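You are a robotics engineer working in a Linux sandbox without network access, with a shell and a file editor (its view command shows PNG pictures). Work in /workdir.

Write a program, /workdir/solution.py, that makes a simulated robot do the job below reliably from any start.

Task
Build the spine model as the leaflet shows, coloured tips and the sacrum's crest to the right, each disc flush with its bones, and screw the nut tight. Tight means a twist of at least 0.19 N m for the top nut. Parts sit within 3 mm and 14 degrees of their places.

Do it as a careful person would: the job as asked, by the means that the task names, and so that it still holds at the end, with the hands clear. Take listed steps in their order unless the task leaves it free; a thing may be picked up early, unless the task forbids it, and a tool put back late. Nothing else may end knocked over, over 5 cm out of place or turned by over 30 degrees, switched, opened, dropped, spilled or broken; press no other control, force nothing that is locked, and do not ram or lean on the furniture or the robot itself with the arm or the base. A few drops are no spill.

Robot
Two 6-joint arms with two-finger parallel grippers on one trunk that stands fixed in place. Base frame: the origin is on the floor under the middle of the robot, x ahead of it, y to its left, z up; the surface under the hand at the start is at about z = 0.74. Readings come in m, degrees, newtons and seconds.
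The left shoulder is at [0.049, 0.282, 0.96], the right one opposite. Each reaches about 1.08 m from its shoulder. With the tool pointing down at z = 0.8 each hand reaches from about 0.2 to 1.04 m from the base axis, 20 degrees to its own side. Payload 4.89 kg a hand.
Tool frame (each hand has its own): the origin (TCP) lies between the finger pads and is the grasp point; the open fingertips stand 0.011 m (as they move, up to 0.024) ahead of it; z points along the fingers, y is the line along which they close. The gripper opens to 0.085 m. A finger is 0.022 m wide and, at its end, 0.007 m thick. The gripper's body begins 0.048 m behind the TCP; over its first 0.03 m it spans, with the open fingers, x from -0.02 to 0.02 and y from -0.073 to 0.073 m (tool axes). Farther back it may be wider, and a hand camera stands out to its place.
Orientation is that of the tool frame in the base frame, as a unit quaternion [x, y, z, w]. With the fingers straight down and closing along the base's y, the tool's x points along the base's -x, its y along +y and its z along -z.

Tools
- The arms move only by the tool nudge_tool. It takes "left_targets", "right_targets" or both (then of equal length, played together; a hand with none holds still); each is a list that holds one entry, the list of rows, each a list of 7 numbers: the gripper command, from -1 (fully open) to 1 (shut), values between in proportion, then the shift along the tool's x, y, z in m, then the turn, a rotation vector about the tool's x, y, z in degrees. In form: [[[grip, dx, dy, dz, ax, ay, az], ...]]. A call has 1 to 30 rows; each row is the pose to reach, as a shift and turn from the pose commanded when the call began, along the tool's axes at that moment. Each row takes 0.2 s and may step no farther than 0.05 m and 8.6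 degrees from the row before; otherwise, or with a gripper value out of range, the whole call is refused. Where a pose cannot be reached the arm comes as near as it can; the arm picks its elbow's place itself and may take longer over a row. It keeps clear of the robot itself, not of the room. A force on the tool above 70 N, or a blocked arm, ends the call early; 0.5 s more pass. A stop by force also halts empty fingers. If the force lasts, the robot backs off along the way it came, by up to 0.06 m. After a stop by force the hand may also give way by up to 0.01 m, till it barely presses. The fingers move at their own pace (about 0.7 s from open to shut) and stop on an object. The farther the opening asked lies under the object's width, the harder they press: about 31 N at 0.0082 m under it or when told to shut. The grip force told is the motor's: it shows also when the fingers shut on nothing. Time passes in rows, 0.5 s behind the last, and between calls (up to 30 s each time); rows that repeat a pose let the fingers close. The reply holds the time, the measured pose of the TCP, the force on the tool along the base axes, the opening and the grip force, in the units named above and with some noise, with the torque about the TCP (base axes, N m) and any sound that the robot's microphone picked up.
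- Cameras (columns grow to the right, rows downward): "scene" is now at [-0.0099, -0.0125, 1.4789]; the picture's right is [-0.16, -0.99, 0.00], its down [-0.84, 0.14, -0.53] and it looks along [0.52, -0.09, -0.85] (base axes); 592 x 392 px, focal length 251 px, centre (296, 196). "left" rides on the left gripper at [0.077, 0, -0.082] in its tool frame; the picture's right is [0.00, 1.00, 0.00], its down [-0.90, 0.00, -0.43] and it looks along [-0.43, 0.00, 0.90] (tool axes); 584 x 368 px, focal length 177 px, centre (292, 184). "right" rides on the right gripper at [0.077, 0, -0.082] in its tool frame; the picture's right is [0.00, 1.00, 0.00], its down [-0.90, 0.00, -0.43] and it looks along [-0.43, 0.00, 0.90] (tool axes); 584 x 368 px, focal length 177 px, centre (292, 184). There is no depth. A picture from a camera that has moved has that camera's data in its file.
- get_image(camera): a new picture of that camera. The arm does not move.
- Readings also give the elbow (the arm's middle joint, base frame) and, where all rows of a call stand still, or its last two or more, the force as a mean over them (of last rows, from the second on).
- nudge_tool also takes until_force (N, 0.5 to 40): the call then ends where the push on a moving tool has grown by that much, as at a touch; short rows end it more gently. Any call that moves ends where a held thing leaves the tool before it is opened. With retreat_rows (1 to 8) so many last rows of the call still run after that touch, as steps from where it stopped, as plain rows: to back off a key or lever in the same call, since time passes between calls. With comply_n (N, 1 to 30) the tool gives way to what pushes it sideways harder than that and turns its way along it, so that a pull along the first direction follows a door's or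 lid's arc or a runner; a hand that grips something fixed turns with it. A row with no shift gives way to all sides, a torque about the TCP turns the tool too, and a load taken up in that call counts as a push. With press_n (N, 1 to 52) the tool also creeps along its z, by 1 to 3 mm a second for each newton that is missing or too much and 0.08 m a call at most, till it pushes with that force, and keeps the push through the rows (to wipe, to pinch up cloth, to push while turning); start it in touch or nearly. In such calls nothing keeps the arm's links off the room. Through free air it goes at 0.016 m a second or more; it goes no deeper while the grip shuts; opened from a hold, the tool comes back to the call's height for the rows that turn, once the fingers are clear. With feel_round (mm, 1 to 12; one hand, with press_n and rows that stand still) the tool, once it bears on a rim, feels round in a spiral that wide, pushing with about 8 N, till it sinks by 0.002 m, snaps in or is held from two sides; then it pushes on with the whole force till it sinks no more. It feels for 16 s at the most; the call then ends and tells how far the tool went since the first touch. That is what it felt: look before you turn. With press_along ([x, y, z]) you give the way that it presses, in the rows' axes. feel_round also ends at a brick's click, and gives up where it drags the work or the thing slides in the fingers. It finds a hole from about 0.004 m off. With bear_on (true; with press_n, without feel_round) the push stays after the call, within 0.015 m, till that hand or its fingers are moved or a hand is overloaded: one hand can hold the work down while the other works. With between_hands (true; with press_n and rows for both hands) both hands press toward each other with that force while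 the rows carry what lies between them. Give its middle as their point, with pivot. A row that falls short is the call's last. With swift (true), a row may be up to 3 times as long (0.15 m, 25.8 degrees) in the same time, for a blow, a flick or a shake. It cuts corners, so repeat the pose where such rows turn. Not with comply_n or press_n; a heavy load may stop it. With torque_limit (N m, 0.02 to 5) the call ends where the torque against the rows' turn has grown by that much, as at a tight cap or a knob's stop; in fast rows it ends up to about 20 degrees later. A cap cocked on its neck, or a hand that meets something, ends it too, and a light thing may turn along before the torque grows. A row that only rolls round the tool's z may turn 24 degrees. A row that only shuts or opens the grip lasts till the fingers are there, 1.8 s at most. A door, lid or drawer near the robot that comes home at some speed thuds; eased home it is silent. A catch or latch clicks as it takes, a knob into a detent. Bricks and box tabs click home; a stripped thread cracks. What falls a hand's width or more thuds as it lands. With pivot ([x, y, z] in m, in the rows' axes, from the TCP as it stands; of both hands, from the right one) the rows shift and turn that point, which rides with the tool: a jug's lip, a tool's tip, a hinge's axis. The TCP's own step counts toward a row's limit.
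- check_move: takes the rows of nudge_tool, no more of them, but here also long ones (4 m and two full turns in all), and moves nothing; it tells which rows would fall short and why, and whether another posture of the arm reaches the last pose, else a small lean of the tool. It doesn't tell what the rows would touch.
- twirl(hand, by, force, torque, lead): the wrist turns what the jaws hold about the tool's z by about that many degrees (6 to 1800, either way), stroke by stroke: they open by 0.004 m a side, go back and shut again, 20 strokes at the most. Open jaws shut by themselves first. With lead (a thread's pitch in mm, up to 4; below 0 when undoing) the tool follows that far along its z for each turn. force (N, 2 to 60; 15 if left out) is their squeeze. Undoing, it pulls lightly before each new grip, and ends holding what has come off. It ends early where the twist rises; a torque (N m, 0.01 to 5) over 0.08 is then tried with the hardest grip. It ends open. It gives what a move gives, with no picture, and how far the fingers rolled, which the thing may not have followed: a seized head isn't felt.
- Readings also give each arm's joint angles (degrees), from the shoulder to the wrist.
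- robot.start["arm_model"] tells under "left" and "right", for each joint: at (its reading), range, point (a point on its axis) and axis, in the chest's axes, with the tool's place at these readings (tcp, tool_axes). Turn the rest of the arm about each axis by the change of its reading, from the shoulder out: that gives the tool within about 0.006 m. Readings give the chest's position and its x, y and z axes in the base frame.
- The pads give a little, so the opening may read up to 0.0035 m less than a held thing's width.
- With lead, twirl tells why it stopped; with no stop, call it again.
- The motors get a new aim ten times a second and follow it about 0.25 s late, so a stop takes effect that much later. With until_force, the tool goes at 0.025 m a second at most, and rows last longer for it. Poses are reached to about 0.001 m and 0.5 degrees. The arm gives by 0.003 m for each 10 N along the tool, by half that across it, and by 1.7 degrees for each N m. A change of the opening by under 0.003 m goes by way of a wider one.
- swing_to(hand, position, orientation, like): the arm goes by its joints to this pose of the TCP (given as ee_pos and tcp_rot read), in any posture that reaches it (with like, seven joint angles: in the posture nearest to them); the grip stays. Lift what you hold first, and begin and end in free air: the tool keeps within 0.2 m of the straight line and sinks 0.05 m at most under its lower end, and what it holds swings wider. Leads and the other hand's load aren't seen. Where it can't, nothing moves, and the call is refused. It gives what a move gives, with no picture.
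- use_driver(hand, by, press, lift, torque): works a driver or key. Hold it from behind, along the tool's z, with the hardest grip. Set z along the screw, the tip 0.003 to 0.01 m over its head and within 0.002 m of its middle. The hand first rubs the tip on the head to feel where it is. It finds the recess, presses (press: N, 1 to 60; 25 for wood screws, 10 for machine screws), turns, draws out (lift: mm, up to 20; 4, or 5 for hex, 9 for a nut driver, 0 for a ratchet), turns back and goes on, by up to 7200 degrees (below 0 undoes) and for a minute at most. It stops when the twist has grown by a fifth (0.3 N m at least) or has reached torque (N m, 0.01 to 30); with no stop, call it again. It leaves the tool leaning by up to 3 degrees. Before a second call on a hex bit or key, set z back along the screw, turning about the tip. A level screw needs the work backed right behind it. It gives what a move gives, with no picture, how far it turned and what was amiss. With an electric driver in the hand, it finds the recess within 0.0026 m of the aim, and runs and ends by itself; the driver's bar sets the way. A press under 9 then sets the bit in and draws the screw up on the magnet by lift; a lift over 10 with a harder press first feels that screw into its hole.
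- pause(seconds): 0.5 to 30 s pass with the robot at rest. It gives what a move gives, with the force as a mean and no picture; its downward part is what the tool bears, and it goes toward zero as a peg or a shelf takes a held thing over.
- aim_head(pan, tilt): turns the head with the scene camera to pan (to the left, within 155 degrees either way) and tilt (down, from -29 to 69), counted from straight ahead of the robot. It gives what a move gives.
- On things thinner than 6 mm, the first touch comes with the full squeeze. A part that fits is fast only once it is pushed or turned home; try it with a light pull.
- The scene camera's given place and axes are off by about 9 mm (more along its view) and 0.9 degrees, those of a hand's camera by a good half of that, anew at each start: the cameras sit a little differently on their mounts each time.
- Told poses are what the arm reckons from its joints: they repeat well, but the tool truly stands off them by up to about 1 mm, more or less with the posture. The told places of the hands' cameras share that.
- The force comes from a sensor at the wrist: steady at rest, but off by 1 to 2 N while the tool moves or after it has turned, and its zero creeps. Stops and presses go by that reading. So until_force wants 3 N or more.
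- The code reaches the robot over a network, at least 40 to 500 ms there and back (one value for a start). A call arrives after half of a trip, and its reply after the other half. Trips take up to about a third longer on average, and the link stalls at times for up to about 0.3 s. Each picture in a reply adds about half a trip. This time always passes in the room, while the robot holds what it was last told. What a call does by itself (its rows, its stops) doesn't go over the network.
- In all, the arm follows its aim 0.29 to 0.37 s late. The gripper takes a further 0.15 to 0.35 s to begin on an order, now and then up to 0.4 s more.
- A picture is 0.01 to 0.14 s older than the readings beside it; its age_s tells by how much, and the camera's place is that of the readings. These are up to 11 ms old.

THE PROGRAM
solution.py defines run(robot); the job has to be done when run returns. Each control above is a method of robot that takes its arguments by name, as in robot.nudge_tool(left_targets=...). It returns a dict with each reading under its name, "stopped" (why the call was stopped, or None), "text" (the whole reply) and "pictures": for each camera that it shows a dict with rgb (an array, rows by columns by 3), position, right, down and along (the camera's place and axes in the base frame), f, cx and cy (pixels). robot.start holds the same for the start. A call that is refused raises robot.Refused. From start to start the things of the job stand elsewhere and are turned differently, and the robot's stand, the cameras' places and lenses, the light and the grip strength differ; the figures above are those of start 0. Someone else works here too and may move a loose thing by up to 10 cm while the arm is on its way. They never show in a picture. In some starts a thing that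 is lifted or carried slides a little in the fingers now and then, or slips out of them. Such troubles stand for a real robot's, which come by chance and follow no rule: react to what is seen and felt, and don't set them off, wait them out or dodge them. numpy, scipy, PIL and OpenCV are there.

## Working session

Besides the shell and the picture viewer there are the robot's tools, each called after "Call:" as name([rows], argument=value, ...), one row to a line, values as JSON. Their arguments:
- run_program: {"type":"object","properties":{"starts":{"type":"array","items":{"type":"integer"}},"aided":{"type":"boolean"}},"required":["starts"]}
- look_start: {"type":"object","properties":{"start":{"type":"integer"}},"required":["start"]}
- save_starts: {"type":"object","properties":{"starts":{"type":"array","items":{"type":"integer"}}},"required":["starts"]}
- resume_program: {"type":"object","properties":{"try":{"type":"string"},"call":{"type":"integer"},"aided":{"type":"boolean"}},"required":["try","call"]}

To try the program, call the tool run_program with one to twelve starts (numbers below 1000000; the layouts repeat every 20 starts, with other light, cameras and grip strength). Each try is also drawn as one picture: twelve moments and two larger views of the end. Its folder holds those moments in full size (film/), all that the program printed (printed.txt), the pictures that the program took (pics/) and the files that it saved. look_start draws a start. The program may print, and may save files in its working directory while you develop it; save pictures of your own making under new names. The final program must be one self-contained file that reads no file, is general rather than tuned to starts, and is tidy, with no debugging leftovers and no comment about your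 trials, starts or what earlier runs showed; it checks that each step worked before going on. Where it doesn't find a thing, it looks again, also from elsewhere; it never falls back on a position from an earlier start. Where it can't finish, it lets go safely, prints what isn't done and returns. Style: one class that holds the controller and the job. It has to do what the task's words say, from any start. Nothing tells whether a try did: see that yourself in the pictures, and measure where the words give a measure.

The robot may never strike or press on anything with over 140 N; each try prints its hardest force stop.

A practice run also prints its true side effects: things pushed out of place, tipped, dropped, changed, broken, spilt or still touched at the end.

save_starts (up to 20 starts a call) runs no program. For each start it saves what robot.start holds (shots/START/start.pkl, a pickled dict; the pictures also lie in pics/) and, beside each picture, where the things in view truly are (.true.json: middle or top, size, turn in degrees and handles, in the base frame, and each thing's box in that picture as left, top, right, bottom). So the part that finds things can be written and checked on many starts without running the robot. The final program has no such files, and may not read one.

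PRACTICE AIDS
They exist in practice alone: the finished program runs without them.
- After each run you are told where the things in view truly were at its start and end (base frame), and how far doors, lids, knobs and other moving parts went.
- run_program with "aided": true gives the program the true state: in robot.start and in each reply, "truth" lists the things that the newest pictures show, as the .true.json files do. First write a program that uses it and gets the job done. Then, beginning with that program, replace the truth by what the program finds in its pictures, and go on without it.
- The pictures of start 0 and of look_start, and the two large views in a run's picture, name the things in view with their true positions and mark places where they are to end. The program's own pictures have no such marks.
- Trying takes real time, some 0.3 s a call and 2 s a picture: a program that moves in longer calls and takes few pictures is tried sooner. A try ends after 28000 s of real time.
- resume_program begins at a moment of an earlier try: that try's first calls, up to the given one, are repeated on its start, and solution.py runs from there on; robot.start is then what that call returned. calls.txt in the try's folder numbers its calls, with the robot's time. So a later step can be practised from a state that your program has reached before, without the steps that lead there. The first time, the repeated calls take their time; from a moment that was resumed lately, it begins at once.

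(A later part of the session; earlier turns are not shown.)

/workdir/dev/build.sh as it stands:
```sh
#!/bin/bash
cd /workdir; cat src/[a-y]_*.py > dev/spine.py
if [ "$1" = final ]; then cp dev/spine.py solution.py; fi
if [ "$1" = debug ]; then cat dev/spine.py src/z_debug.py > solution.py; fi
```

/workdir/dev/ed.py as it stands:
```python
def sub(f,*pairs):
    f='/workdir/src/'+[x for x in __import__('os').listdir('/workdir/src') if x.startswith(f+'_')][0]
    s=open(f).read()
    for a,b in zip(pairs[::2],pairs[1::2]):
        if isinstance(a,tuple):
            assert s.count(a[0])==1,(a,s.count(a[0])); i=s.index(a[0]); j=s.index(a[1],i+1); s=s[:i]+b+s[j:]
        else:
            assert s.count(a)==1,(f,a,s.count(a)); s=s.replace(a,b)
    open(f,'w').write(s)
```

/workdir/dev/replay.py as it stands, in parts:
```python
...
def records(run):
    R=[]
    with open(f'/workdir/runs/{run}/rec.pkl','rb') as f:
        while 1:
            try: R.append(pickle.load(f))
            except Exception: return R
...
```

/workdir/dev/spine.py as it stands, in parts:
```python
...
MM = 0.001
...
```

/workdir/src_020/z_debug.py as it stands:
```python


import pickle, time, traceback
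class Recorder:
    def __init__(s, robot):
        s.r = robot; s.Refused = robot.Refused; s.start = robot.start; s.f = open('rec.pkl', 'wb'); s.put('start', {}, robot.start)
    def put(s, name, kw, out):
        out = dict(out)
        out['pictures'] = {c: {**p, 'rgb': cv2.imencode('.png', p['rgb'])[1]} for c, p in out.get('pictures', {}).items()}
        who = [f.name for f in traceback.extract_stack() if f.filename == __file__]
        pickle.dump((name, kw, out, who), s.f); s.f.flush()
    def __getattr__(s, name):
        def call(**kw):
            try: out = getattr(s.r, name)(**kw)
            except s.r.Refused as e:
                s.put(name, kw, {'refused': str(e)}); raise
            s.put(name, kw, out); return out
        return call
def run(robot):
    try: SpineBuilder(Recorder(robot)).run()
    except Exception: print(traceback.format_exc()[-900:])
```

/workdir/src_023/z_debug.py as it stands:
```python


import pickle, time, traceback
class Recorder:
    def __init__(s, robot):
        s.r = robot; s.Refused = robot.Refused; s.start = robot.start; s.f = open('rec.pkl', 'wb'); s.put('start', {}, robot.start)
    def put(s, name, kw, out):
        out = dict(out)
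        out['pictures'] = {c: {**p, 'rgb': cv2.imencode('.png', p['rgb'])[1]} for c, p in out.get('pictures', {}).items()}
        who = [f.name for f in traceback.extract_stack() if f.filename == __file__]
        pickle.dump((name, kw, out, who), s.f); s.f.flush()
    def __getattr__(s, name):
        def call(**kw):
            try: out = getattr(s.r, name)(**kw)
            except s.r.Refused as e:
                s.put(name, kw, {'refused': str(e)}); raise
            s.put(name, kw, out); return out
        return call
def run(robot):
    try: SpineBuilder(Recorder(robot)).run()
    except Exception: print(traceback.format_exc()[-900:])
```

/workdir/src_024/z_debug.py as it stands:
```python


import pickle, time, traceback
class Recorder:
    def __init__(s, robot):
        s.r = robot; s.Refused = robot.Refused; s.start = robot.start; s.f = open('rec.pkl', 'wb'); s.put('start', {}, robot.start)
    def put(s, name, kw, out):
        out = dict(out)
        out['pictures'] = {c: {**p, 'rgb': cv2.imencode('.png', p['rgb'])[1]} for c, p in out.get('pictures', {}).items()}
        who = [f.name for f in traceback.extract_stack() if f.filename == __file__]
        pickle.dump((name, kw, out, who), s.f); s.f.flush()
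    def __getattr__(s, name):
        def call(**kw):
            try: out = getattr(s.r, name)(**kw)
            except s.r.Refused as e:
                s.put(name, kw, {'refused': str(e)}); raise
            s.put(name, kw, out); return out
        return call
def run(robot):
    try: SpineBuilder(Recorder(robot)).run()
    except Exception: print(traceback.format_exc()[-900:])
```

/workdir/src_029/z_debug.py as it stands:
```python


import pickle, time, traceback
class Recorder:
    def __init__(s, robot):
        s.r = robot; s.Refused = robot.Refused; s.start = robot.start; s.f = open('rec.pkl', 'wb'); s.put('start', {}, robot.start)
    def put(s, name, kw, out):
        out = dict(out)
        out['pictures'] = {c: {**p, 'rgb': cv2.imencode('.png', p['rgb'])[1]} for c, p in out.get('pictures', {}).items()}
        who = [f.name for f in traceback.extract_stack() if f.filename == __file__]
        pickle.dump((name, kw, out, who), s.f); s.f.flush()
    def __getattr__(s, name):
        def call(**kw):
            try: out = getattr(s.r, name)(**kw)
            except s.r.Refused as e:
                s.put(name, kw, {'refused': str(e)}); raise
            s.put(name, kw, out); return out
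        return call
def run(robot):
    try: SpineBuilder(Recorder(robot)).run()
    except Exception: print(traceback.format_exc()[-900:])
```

```bash
cd /workdir/dev; cat > feel.py <<'EOF'
from replay import *
import glob,os
from collections import Counter
C=Counter()
for d in sorted(glob.glob('/workdir/runs/'+sys.argv[1])):
    R=records(os.path.basename(d)); seq=[]; free=None; k=0
    for i,(n,kw,o,who) in enumerate(R):
        if n=='pause' and 'line_up' in who: free=o; k=0
        if 'feel_past' in who and 'thread' in who: seq.append((i,next(x.split('_')[0] for x in kw if 'targets' in x),o))
        elif seq:
            k+=1; C[k,len(seq)]+=1
            if len(seq)>3:
                h=seq[0][1]; p0=np.array(R[seq[0][0]-1][2][h+'_ee_pos']); f0=np.array(free.get(h+'_mean force',free[h+'_ft_force']))
                print(d[-8:],seq[0][0],'tip' if k==1 else 'sq','w%.0f'%(o[h+'_grip_width']*1000),'f0',f0[:2].round(1))
                print('    ',' | '.join('%s F%s'%(((np.array(o[h+'_ee_pos'])-p0)*1000).round(1),(np.array(o[h+'_ft_force'])-f0)[:2].round(1)) for _,_,o in seq))
            seq=[]
print(sorted(C.items()))
EOF
python feel.py '02[04]_*'
```

```text
start101 169 sq w51 f0 [-3.3 -2. ]
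     [-0.3  0.4 -6.5] F[2.8 1.6] | [-0.4 -0.5 -6.3] F[2.6 2.6] | [ 0.3  0.2 -5.5] F[1.7 1.2] | [-0.6  0.2 -6.5] F[2.9 2.6] | [-0.4 -0.4 -6.3] F[2.4 2.2] | [ -0.3   0.5 -11.3] F[3.1 1.6]
start101 391 sq w33 f0 [8.7 4.7]
     [ 0.2 -0.2 -6.6] F[-7.1 -3.7] | [ 0.6  0.  -6.7] F[-8.3 -5. ] | [ 0.3  0.  -6.2] F[-7.1 -4.7] | [ 0.7 -0.6 -6.7] F[-8.  -4.2] | [ 0.7 -0.3 -7.1] F[-8.6 -4.2] | [ 0.8 -0.4 -7.4] F[-8.  -4.4] | [ 0.8  0.4 -7.5] F[-9.3 -4.4] | [ 0.7  0.5 -7.9] F[-8.5 -4.4] | [ 0.7 -0.6 -8.1] F[-8.6 -4. ] | [ 0.9  0.4 -7.9] F[-10.4  -3.9] | [ 0.7  0.3 -8.2] F[-8.  -4.4] | [ 1.   0.3 -8. ] F[-10.8  -4.8] | [ 0.5  1.1 -8.5] F[-7.9 -4.9] | [ 0.7 -0.1 -8.1] F[-8.5 -4.1] | [ 0.8  0.8 -8.3] F[-8.6 -4.6] | [ 0.6  1.1 -8.5] F[-8.2 -4.3] | [ 0.8 -0.3 -8.3] F[-7.8 -4.4] | [ 0.6  1.4 -7.9] F[-8.4 -5.9] | [ 0.7  0.6 -8.4] F[-8.6 -4.6] | [ 0.9  0.2 -8.1] F[-9.4 -4.2]
start101 424 sq w33 f0 [ 0.2 -0. ]
     [ 0.   0.5 -9.3] F[0.4 0.8] | [-0.1  0.8 -8.1] F[-0.5  0.6] | [-0.1 -0.1 -8.2] F[1.5 0.2] | [ 0.2  0.7 -9.4] F[0.8 0.4] | [-0.2  1.7 -9.3] F[-0.1  0. ] | [ 0.1  0.4 -9.2] F[0.2 0.6] | [ 0.1  0.8 -9.3] F[0.3 0.6] | [  0.1   1.7 -10.4] F[-0.3 -0.2] | [ 0.   0.2 -9. ] F[-0.4  0.8] | [ 0.2  1.8 -3.8] F[-2.9  0.2] | [  0.    1.3 -10.6] F[0.2 0.2] | [  0.1   0.9 -10. ] F[-0.7  0.2] | [ 0.1  1.7 -9.8] F[ 0.5 -0.2] | [-0.6  1.5 -8.3] F[0.8 1. ] | [  0.1   1.9 -10.2] F[-0.1 -0.6] | [-0.2  1.8 -9.3] F[0.3 1.2] | [ 0.1  0.9 -9.4] F[-0.5  0.2] | [ 0.3  2.3 -1.9] F[-0.6 -1.2] | [  0.1   1.8 -10.4] F[0.4 0.2] | [  0.2   0.7 -10.1] F[-0.3  0.6]
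start101 457 sq w33 f0 [-0.   0.6]
     [ -0.4   0.8 -10.4] F[0.3 0.4] | [-0.2 -0.2 -9.1] F[0.4 0.5] | [-0.3  0.2 -9.4] F[0.7 0.8] | [ 0.1  0.4 -9.5] F[-0.1  0.5] | [  0.    0.8 -12. ] F[0.1 0.4]
start103 333 tip w7 f0 [-3.8  2. ]
     [-0.5  0.  -4.8] F[ 4.2 -2. ] | [-1.2 -0.7 -4.6] F[ 3.6 -1.9] | [ 1.7  0.5 -4.5] F[ 4.  -2.1] | [-2.2  1.9 -4.6] F[ 3.8 -1.9] | [ 0.2 -2.3 -4.8] F[ 3.4 -1.7] | [ 1.4  2.8 -4.4] F[ 3.4 -2.2] | [-3.8 -0.4 -4.6] F[ 4.6 -1.9] | [ 3.2 -1.1 -4.6] F[ 4.  -2.4] | [-2.   3.8 -4. ] F[ 3.4 -1.9] | [-1.6 -4.1 -7.1] F[ 4.4 -4.7] | [ 3.1  3.5 -4.5] F[ 4.  -1.4] | [-4.5  1.6 -4.2] F[ 3.8 -2.2]
start103 356 tip w7 f0 [ 0.  -0.3]
     [ 0.  -0.5 -4.7] F[-0.2  0.2] | [-0.1 -0.5 -4.7] F[0.5 0.5] | [ 1.7  0.2 -5. ] F[-0.3 -0.1] | [-1.7  1.5 -4.1] F[-0.1  0.9] | [ 1.1 -2.4 -5.2] F[-0.4 -0.2] | [ 1.2  2.1 -4.6] F[0.7 0.3] | [-2.4 -1.2 -4.6] F[0.1 0.4] | [ 3.2 -1.8 -5.1] F[0.1 1. ] | [-1.3  3.6 -4.3] F[0.6 0.4] | [-1.1 -3.7 -5.9] F[-0.5 -0.7] | [ 3.8  1.9 -4.7] F[0.4 0.3] | [-4.1  1.3 -4.5] F[-0.3  0.5]
start103 379 tip w7 f0 [-0.2 -0.2]
     [ 0.  0. -5.] F[0.9 0.2] | [-2.1 -1.2 -5.8] F[-0.5 -0.9] | [ 2.   0.2 -5.1] F[-0.1  0.3] | [-2.9  1.4 -4.8] F[1.2 0.9] | [  0.2  -2.1 -12.4] F[ 0.  -0.6]
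start103 385 sq w7 f0 [-0.2 -0.2]
     [-0.1 -0.5 -3. ] F[-0.3 -0.2] | [-0.8 -1.  -4.1] F[ 0.5 -2.2] | [ 0.1 -1.3 -4.2] F[ 0.3 -0.6] | [-1.3 -1.  -5.1] F[-0.2 -2. ] | [-0.7 -1.5 -5.3] F[-0.9  0.7] | [-0.6 -1.5 -4.9] F[ 0.1 -0.5] | [ -1.2  -1.6 -10.8] F[0.4 3.3]
start105 166 sq w33 f0 [-0.2 -0.4]
     [ 0.5 -0.8 -5.9] F[0.1 0.6] | [ 0.8  0.2 -5.5] F[ 0.  -2.2] | [-0.3 -0.7 -6.3] F[0.8 0.1] | [ 0.2 -0.8 -6.4] F[-0.4 -0.1] | [ 0.8 -1.1 -5.9] F[-0.2  0.7] | [  0.1  -1.1 -11.6] F[0.2 0.5]
start105 470 sq w33 f0 [-0.1 -0.8]
     [ 0.8 -0.8 -6.2] F[0.1 1.8] | [-0.1  0.2 -4.9] F[1.5 0.6] | [ 0.3  0.2 -5.4] F[1.  1.2] | [ 0.7 -0.8 -5.6] F[0.2 1. ] | [ 0.3  0.5 -5.8] F[0.7 0.2] | [ 1.1 -0.7 -6.1] F[0.9 1. ] | [ 1.2 -0.2 -6.3] F[0.6 0.8] | [ 0.7  0.1 -5.5] F[1.1 0.2] | [  1.3  -0.5 -12.1] F[0.1 1.4]
start106 282 sq w33 f0 [-10.2   6. ]
     [ 0.4  0.2 -7.1] F[10.5 -6.2] | [-0.2  0.5 -6.3] F[10.3 -6.2] | [-0.2  0.5 -6.1] F[11.5 -6.6] | [  0.4  -0.4 -12.4] F[10.2 -5.6]
start109 410 sq w33 f0 [ 0.2 -0.2]
     [-0.4  0.  -6.8] F[-0.6 -0.1] | [ 0.  -0.3 -6.4] F[-1.   0.9] | [-0.1 -0.3 -6.5] F[-1.2 -0.1] | [-0.3  0.5 -6. ] F[-0.4  0.1] | [ -0.2  -0.5 -11.9] F[-0.8  0.3]
start110 94 sq w7 f0 [1.2 4.2]
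     [ 0.3 -0.8 -5.5] F[-1.2 -4.9] | [ 1.1 -1.2 -6. ] F[-1.2 -4. ] | [ 0.2  0.  -4.4] F[-1.  -4.4] | [ 0.9 -0.4 -5.2] F[-1.2 -4.2] | [  0.9  -1.  -11.9] F[-0.4 -4.4]
start110 139 sq w33 f0 [-0.3  0.3]
     [ 0.2 -0.4 -4.9] F[ 0.7 -0.7] | [-0.3  0.  -4.5] F[ 0.2 -0.7] | [ 0.9 -0.5 -5.3] F[ 0.1 -0.8] | [ 0.2  0.4 -4.2] F[ 0.3 -1.1] | [ 0.3 -0.8 -4.7] F[-0.2 -0.3] | [ 0.5 -0.5 -4.8] F[ 0.1 -0.5] | [-0.1 -0.3 -4.7] F[ 0.8 -0.9] | [  0.8  -0.7 -11.8] F[-0.4 -0.7]
start110 268 sq w49 f0 [-0.   0.2]
     [-0.2 -0.3 -7.1] F[ 0.1 -0.7] | [ 0.  -0.4 -6.8] F[-0.6 -1.4] | [-0.6 -0.3 -6.8] F[ 0.1 -1.2] | [ -0.5  -0.4 -12.5] F[-0.5 -3.2]
start110 314 sq w33 f0 [0.5 3.2]
     [ 0.1  0.5 -6.3] F[-0.8 -4.6] | [-0.2 -0.7 -6.9] F[-0.3 -4.1] | [ 0.7 -0.1 -7.1] F[-0.8 -3.9] | [  0.7  -1.1 -14.6] F[-0.5 -3.5]
start110 397 sq w33 f0 [0.4 1.7]
     [ 0.  -0.8 -4.7] F[-0.6 -2.2] | [ 0.1  0.3 -3.9] F[-0.7 -2.1] | [ 0.3 -0.2 -4.7] F[-0.6 -2.6] | [  0.2  -0.7 -11.9] F[-0.3 -1.4]
start110 505 sq w33 f0 [-0.5  1.7]
     [-0.1 -0.3 -4.1] F[ 0.1 -2.3] | [-1.5 -0.7 -4.1] F[ 1.1 -2. ] | [-1.3 -0.6 -4.1] F[ 0.6 -2.4] | [-1.9  0.1 -3.3] F[ 1.  -2.8] | [-1.5 -1.1 -4. ] F[ 1.1 -1.6] | [-1.4 -0.7 -3.8] F[ 1.1 -2.7] | [-1.3 -1.1 -4.4] F[ 2.2 -1.6] | [ -1.   -1.  -12.4] F[ 0.8 -1.6]
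start111 93 sq w48 f0 [-2.2 -1.3]
     [ 0.2  0.1 -6.1] F[2.2 1. ] | [-0.7 -0.8 -4.3] F[2.5 1.6] | [-0.4  0.4 -4.4] F[3.4 1.2] | [ 0.3 -0.6 -5.1] F[3.5 1.7] | [ 0.1 -0.1 -5.1] F[2.9 1.3] | [ 0.3  0.6 -5.1] F[3.3 1.2] | [ 0.2 -0.1 -5.5] F[4.5 1.6] | [ 1.  -0.3 -5.6] F[2.8 1.6] | [  1.1  -0.3 -11.6] F[1.1 1.8]
start113 244 sq w33 f0 [-0.3 -0.3]
     [-0.4  0.1 -6.6] F[-0.5 -0.4] | [-0.2  0.2 -6.4] F[-0.1  1.4] | [-0.8  0.1 -7.3] F[0. 0.] | [-0.6 -0.2 -6.6] F[-0.6 -0.1] | [ -0.7  -0.2 -11.1] F[-2.1  0.2]
start114 332 sq w33 f0 [-2.7 -0.3]
     [-0.1  0.2 -6.4] F[3.1 0.1] | [-0.1  0.8 -5.7] F[4.2 0.4] | [-0.5  0.2 -5.2] F[3.6 0.1] | [ 0.2  0.5 -6.7] F[3.4 0.2] | [  0.2   0.3 -11.3] F[3.4 0.2]
start114 576 sq w33 f0 [0.  0.5]
     [-0.4  0.6 -3. ] F[ 0.3 -0.2] | [-1.   1.4 -3.6] F[ 0.2 -0.5] | [-0.6  1.1 -3.3] F[-0.6 -0. ] | [-0.6  1.4 -9.5] F[-2.8  0.2]
start115 356 sq w33 f0 [-0.8  6. ]
     [-0.6 -0.2 -3.9] F[ 0.2 -6.8] | [-0.7 -0.4 -4.2] F[ 0.9 -6.9] | [-0.1 -0.2 -3.7] F[ 0.7 -6.7] | [-0.5 -0.9 -4.2] F[-0.3 -5.5] | [ -0.5  -1.  -11.9] F[ 0.6 -6.2]
start118 121 sq w48 f0 [  1.1 -11.9]
     [ 1.   0.6 -5.9] F[-0.5 12.5] | [ 0.  -0.1 -5.1] F[ 0.  11.6] | [ 0.9  0.2 -5.5] F[-1.5 12.6] | [ 0.5  0.3 -5.6] F[-0.3 11.6] | [ 0.9  0.1 -5.6] F[-0.3 12.4] | [ 0.9  1.1 -6.6] F[-0.8 11.8] | [ 0.9  0.1 -6.1] F[-1.3 12.3] | [  1.4   0.6 -11.7] F[ 0.  14.6]
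start118 264 sq w46 f0 [-0.  -1.6]
     [-0.2  0.3 -5. ] F[-1.   1.4] | [-0.9 -0.6 -4.8] F[0.1 1.9] | [-1.4 -0.9 -4.6] F[-0.3  2.4] | [-1.2 -0.3 -5.1] F[0.5 2.6] | [ -1.    0.  -10.8] F[-0.2  1.8]
start119 94 sq w48 f0 [-0.2  4. ]
     [ 0.6  0.1 -6.3] F[ 1.  -4.5] | [ 0.6 -1.2 -5.7] F[ 1.1 -4.4] | [ 1.   0.2 -6.4] F[ 1.  -3.8] | [ 0.5 -0.3 -6. ] F[ 1.9 -3.1] | [ 0.7 -0.5 -5.8] F[ 1.3 -3.8] | [ 2.   0.  -6.5] F[-0.1 -3. ] | [  1.7   0.  -11.5] F[-0.5 -3.2]
start119 146 sq w33 f0 [-0.2  4.7]
     [-0.1  0.7 -6.9] F[ 0.8 -3.9] | [-1.   0.4 -6.3] F[ 1.4 -4.3] | [ 0.   0.8 -6.6] F[ 0.2 -4.6] | [ -0.3   0.8 -11.6] F[ 0.2 -5.1]
start119 408 sq w33 f0 [0.2 0.2]
     [-0.9  0.  -5.1] F[-0.2  1. ] | [-0.9  0.  -5.2] F[-0.4  0.8] | [-0.5  0.8 -4.9] F[-2.3  0.2] | [ -1.2   0.7 -11.8] F[-0.3 -0.6]
start120 448 sq w33 f0 [2.5 1.2]
     [-0.3  0.2 -5.3] F[-1.6 -0.6] | [-0.1  1.  -4.9] F[-3.4 -1.7] | [ 0.2  0.9 -4.6] F[-3.8 -0.7] | [-0.2  1.  -5.1] F[-3.4 -2. ] | [ -0.3   0.1 -11.9] F[-5.4 -0.4]
start122 122 sq w48 f0 [6.  2.6]
     [-0.6  0.3 -6. ] F[-6.4 -2.6] | [-0.5  0.  -6. ] F[-6.  -2.4] | [ 0.2  0.2 -5. ] F[-7.2 -2.4] | [ 0.2  0.3 -5.2] F[-6.3 -2.5] | [-0.6 -0.4 -5.5] F[-6.2 -2.1] | [-0.5  0.6 -6.3] F[-8.1 -3. ] | [ -0.5   0.1 -11.6] F[-6.7 -2.8]
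start122 263 sq w33 f0 [-2.7 -2.6]
     [ 0.4 -0.2 -5.8] F[3.8 2.9] | [-0.6  0.4 -5.3] F[5.7 2.5] | [-0.5  0.4 -5.4] F[3.6 2.8] | [ 0.6  0.5 -6. ] F[3.5 2.1] | [ 0.5  0.2 -5.7] F[3.9 3.4] | [ 0.3  0.1 -5.8] F[4.3 2.7] | [  0.9   0.1 -12.1] F[2.8 2.5]
start122 534 sq w44 f0 [-2.1 -0.8]
     [-0.1 -0.5 -7.1] F[ 2.4 -0.5] | [-0.2 -0.3 -6.4] F[ 2.4 -0.6] | [ 1.  -0.9 -7.7] F[ 2.3 -2.2] | [ 0.7 -1.1 -7.4] F[ 1.8 -0.4] | [  0.9  -1.7 -12.5] F[2.  1.4]
start133 120 sq w48 f0 [3.8 7.6]
     [ 0.1  0.1 -7.2] F[-3.1 -7.5] | [-0.4 -0.1 -6.1] F[-3.7 -6.6] | [ 0.2 -0.1 -6.7] F[-2.8 -7.4] | [-0.1  0.4 -6.7] F[-3.5 -7.1] | [-0.3 -0.1 -6.4] F[-2.7 -6.9] | [  0.8   0.6 -12. ] F[-3.7 -7.4]
start133 341 sq w33 f0 [-3.8  3.4]
     [-0.4  0.  -3.9] F[ 3.3 -3.7] | [-0.5  0.3 -4. ] F[ 3.8 -4. ] | [-0.5  0.2 -4.4] F[ 4.  -2.6] | [ -0.5   0.6 -11.6] F[ 4.  -4.4]
start133 469 sq w44 f0 [ 2.5 -1.6]
     [ 0.  -1.2 -8.1] F[-2.6  1.6] | [ 0.3 -0.3 -6.5] F[-2.3  0.6] | [ 0.  -0.8 -7.1] F[-2.4 -0.6] | [ 0.1 -1.  -7. ] F[-2.2  0.4] | [ -0.1  -1.1 -12.4] F[-2.6  1.2]
[((1, 1), 242), ((1, 3), 1), ((1, 5), 1), ((1, 12), 2), ((2, 1), 185), ((2, 2), 17), ((2, 3), 10), ((2, 4), 8), ((2, 5), 10), ((2, 6), 3), ((2, 7), 4), ((2, 8), 3), ((2, 9), 2), ((2, 20), 2)]
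```

```bash
cd /workdir; grep -A40 -m1 twirl runs/029_start208/calls.txt | tr '\n' ';'; cd dev; cat > e17.py <<'EOF'
from ed import sub
sub('e','''            middle += give * force @ (self.tool @ measured)[:3, :3]
''','''            middle = np.clip(middle + give * force @ (self.tool @ measured)[:3, :3], -2 * MM, 2 * MM)
''',
'''        except (RuntimeError, LookupError, self.robot.Refused) as trouble:
            left''','''        except Exception as trouble:  # whatever ends the job, the hand still lets go safely
            left''')
EOF
python e17.py; ./build.sh debug; python - <<'EOF'
import cv2,glob,numpy as np
ims=[]
for d in sorted(glob.glob('/workdir/runs/029_*')):
    f=sorted(glob.glob(d+'/pics/*.png'),key=lambda p:int(p.split('/')[-1].split('_')[0]))[-1]
    im=cv2.imread(f)[130:330,212:372]; im=cv2.resize(im,None,fx=1.6,fy=1.6,interpolation=cv2.INTER_CUBIC); cv2.putText(im,d[-3:],(3,16),0,.6,(0,255,255)); ims.append(im)
cv2.imwrite('/tmp/ends.png',np.vstack([np.hstack(ims[:6]),np.hstack(ims[6:])]))
EOF
```

```text
670 1099.2 s twirl;671 1101.5 s nudge_tool;672 1165.4 s twirl;673 1167.0 s nudge_tool;674 1205.8 s twirl;675 1207.9 s nudge_tool;676 1286.9 s twirl;677 1288.6 s nudge_tool;678 1366.7 s twirl;679 1368.4 s nudge_tool;680 1437.2 s twirl;681 1438.5 s nudge_tool;682 1441.2 s nudge_tool;683 1442.8 s nudge_tool;684 1443.8 s pause;685 1445.0 s nudge_tool;686 1446.5 s nudge_tool;687 1447.6 s nudge_tool;688 1447.7 s check_move;689 1449.6 s nudge_tool;690 1450.7 s pause;691 1450.8 s get_image;692 1451.8 s nudge_tool;693 1452.9 s nudge_tool;694 1453.1 s check_move;695 1457.8 s nudge_tool;696 1458.7 s nudge_tool;
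```

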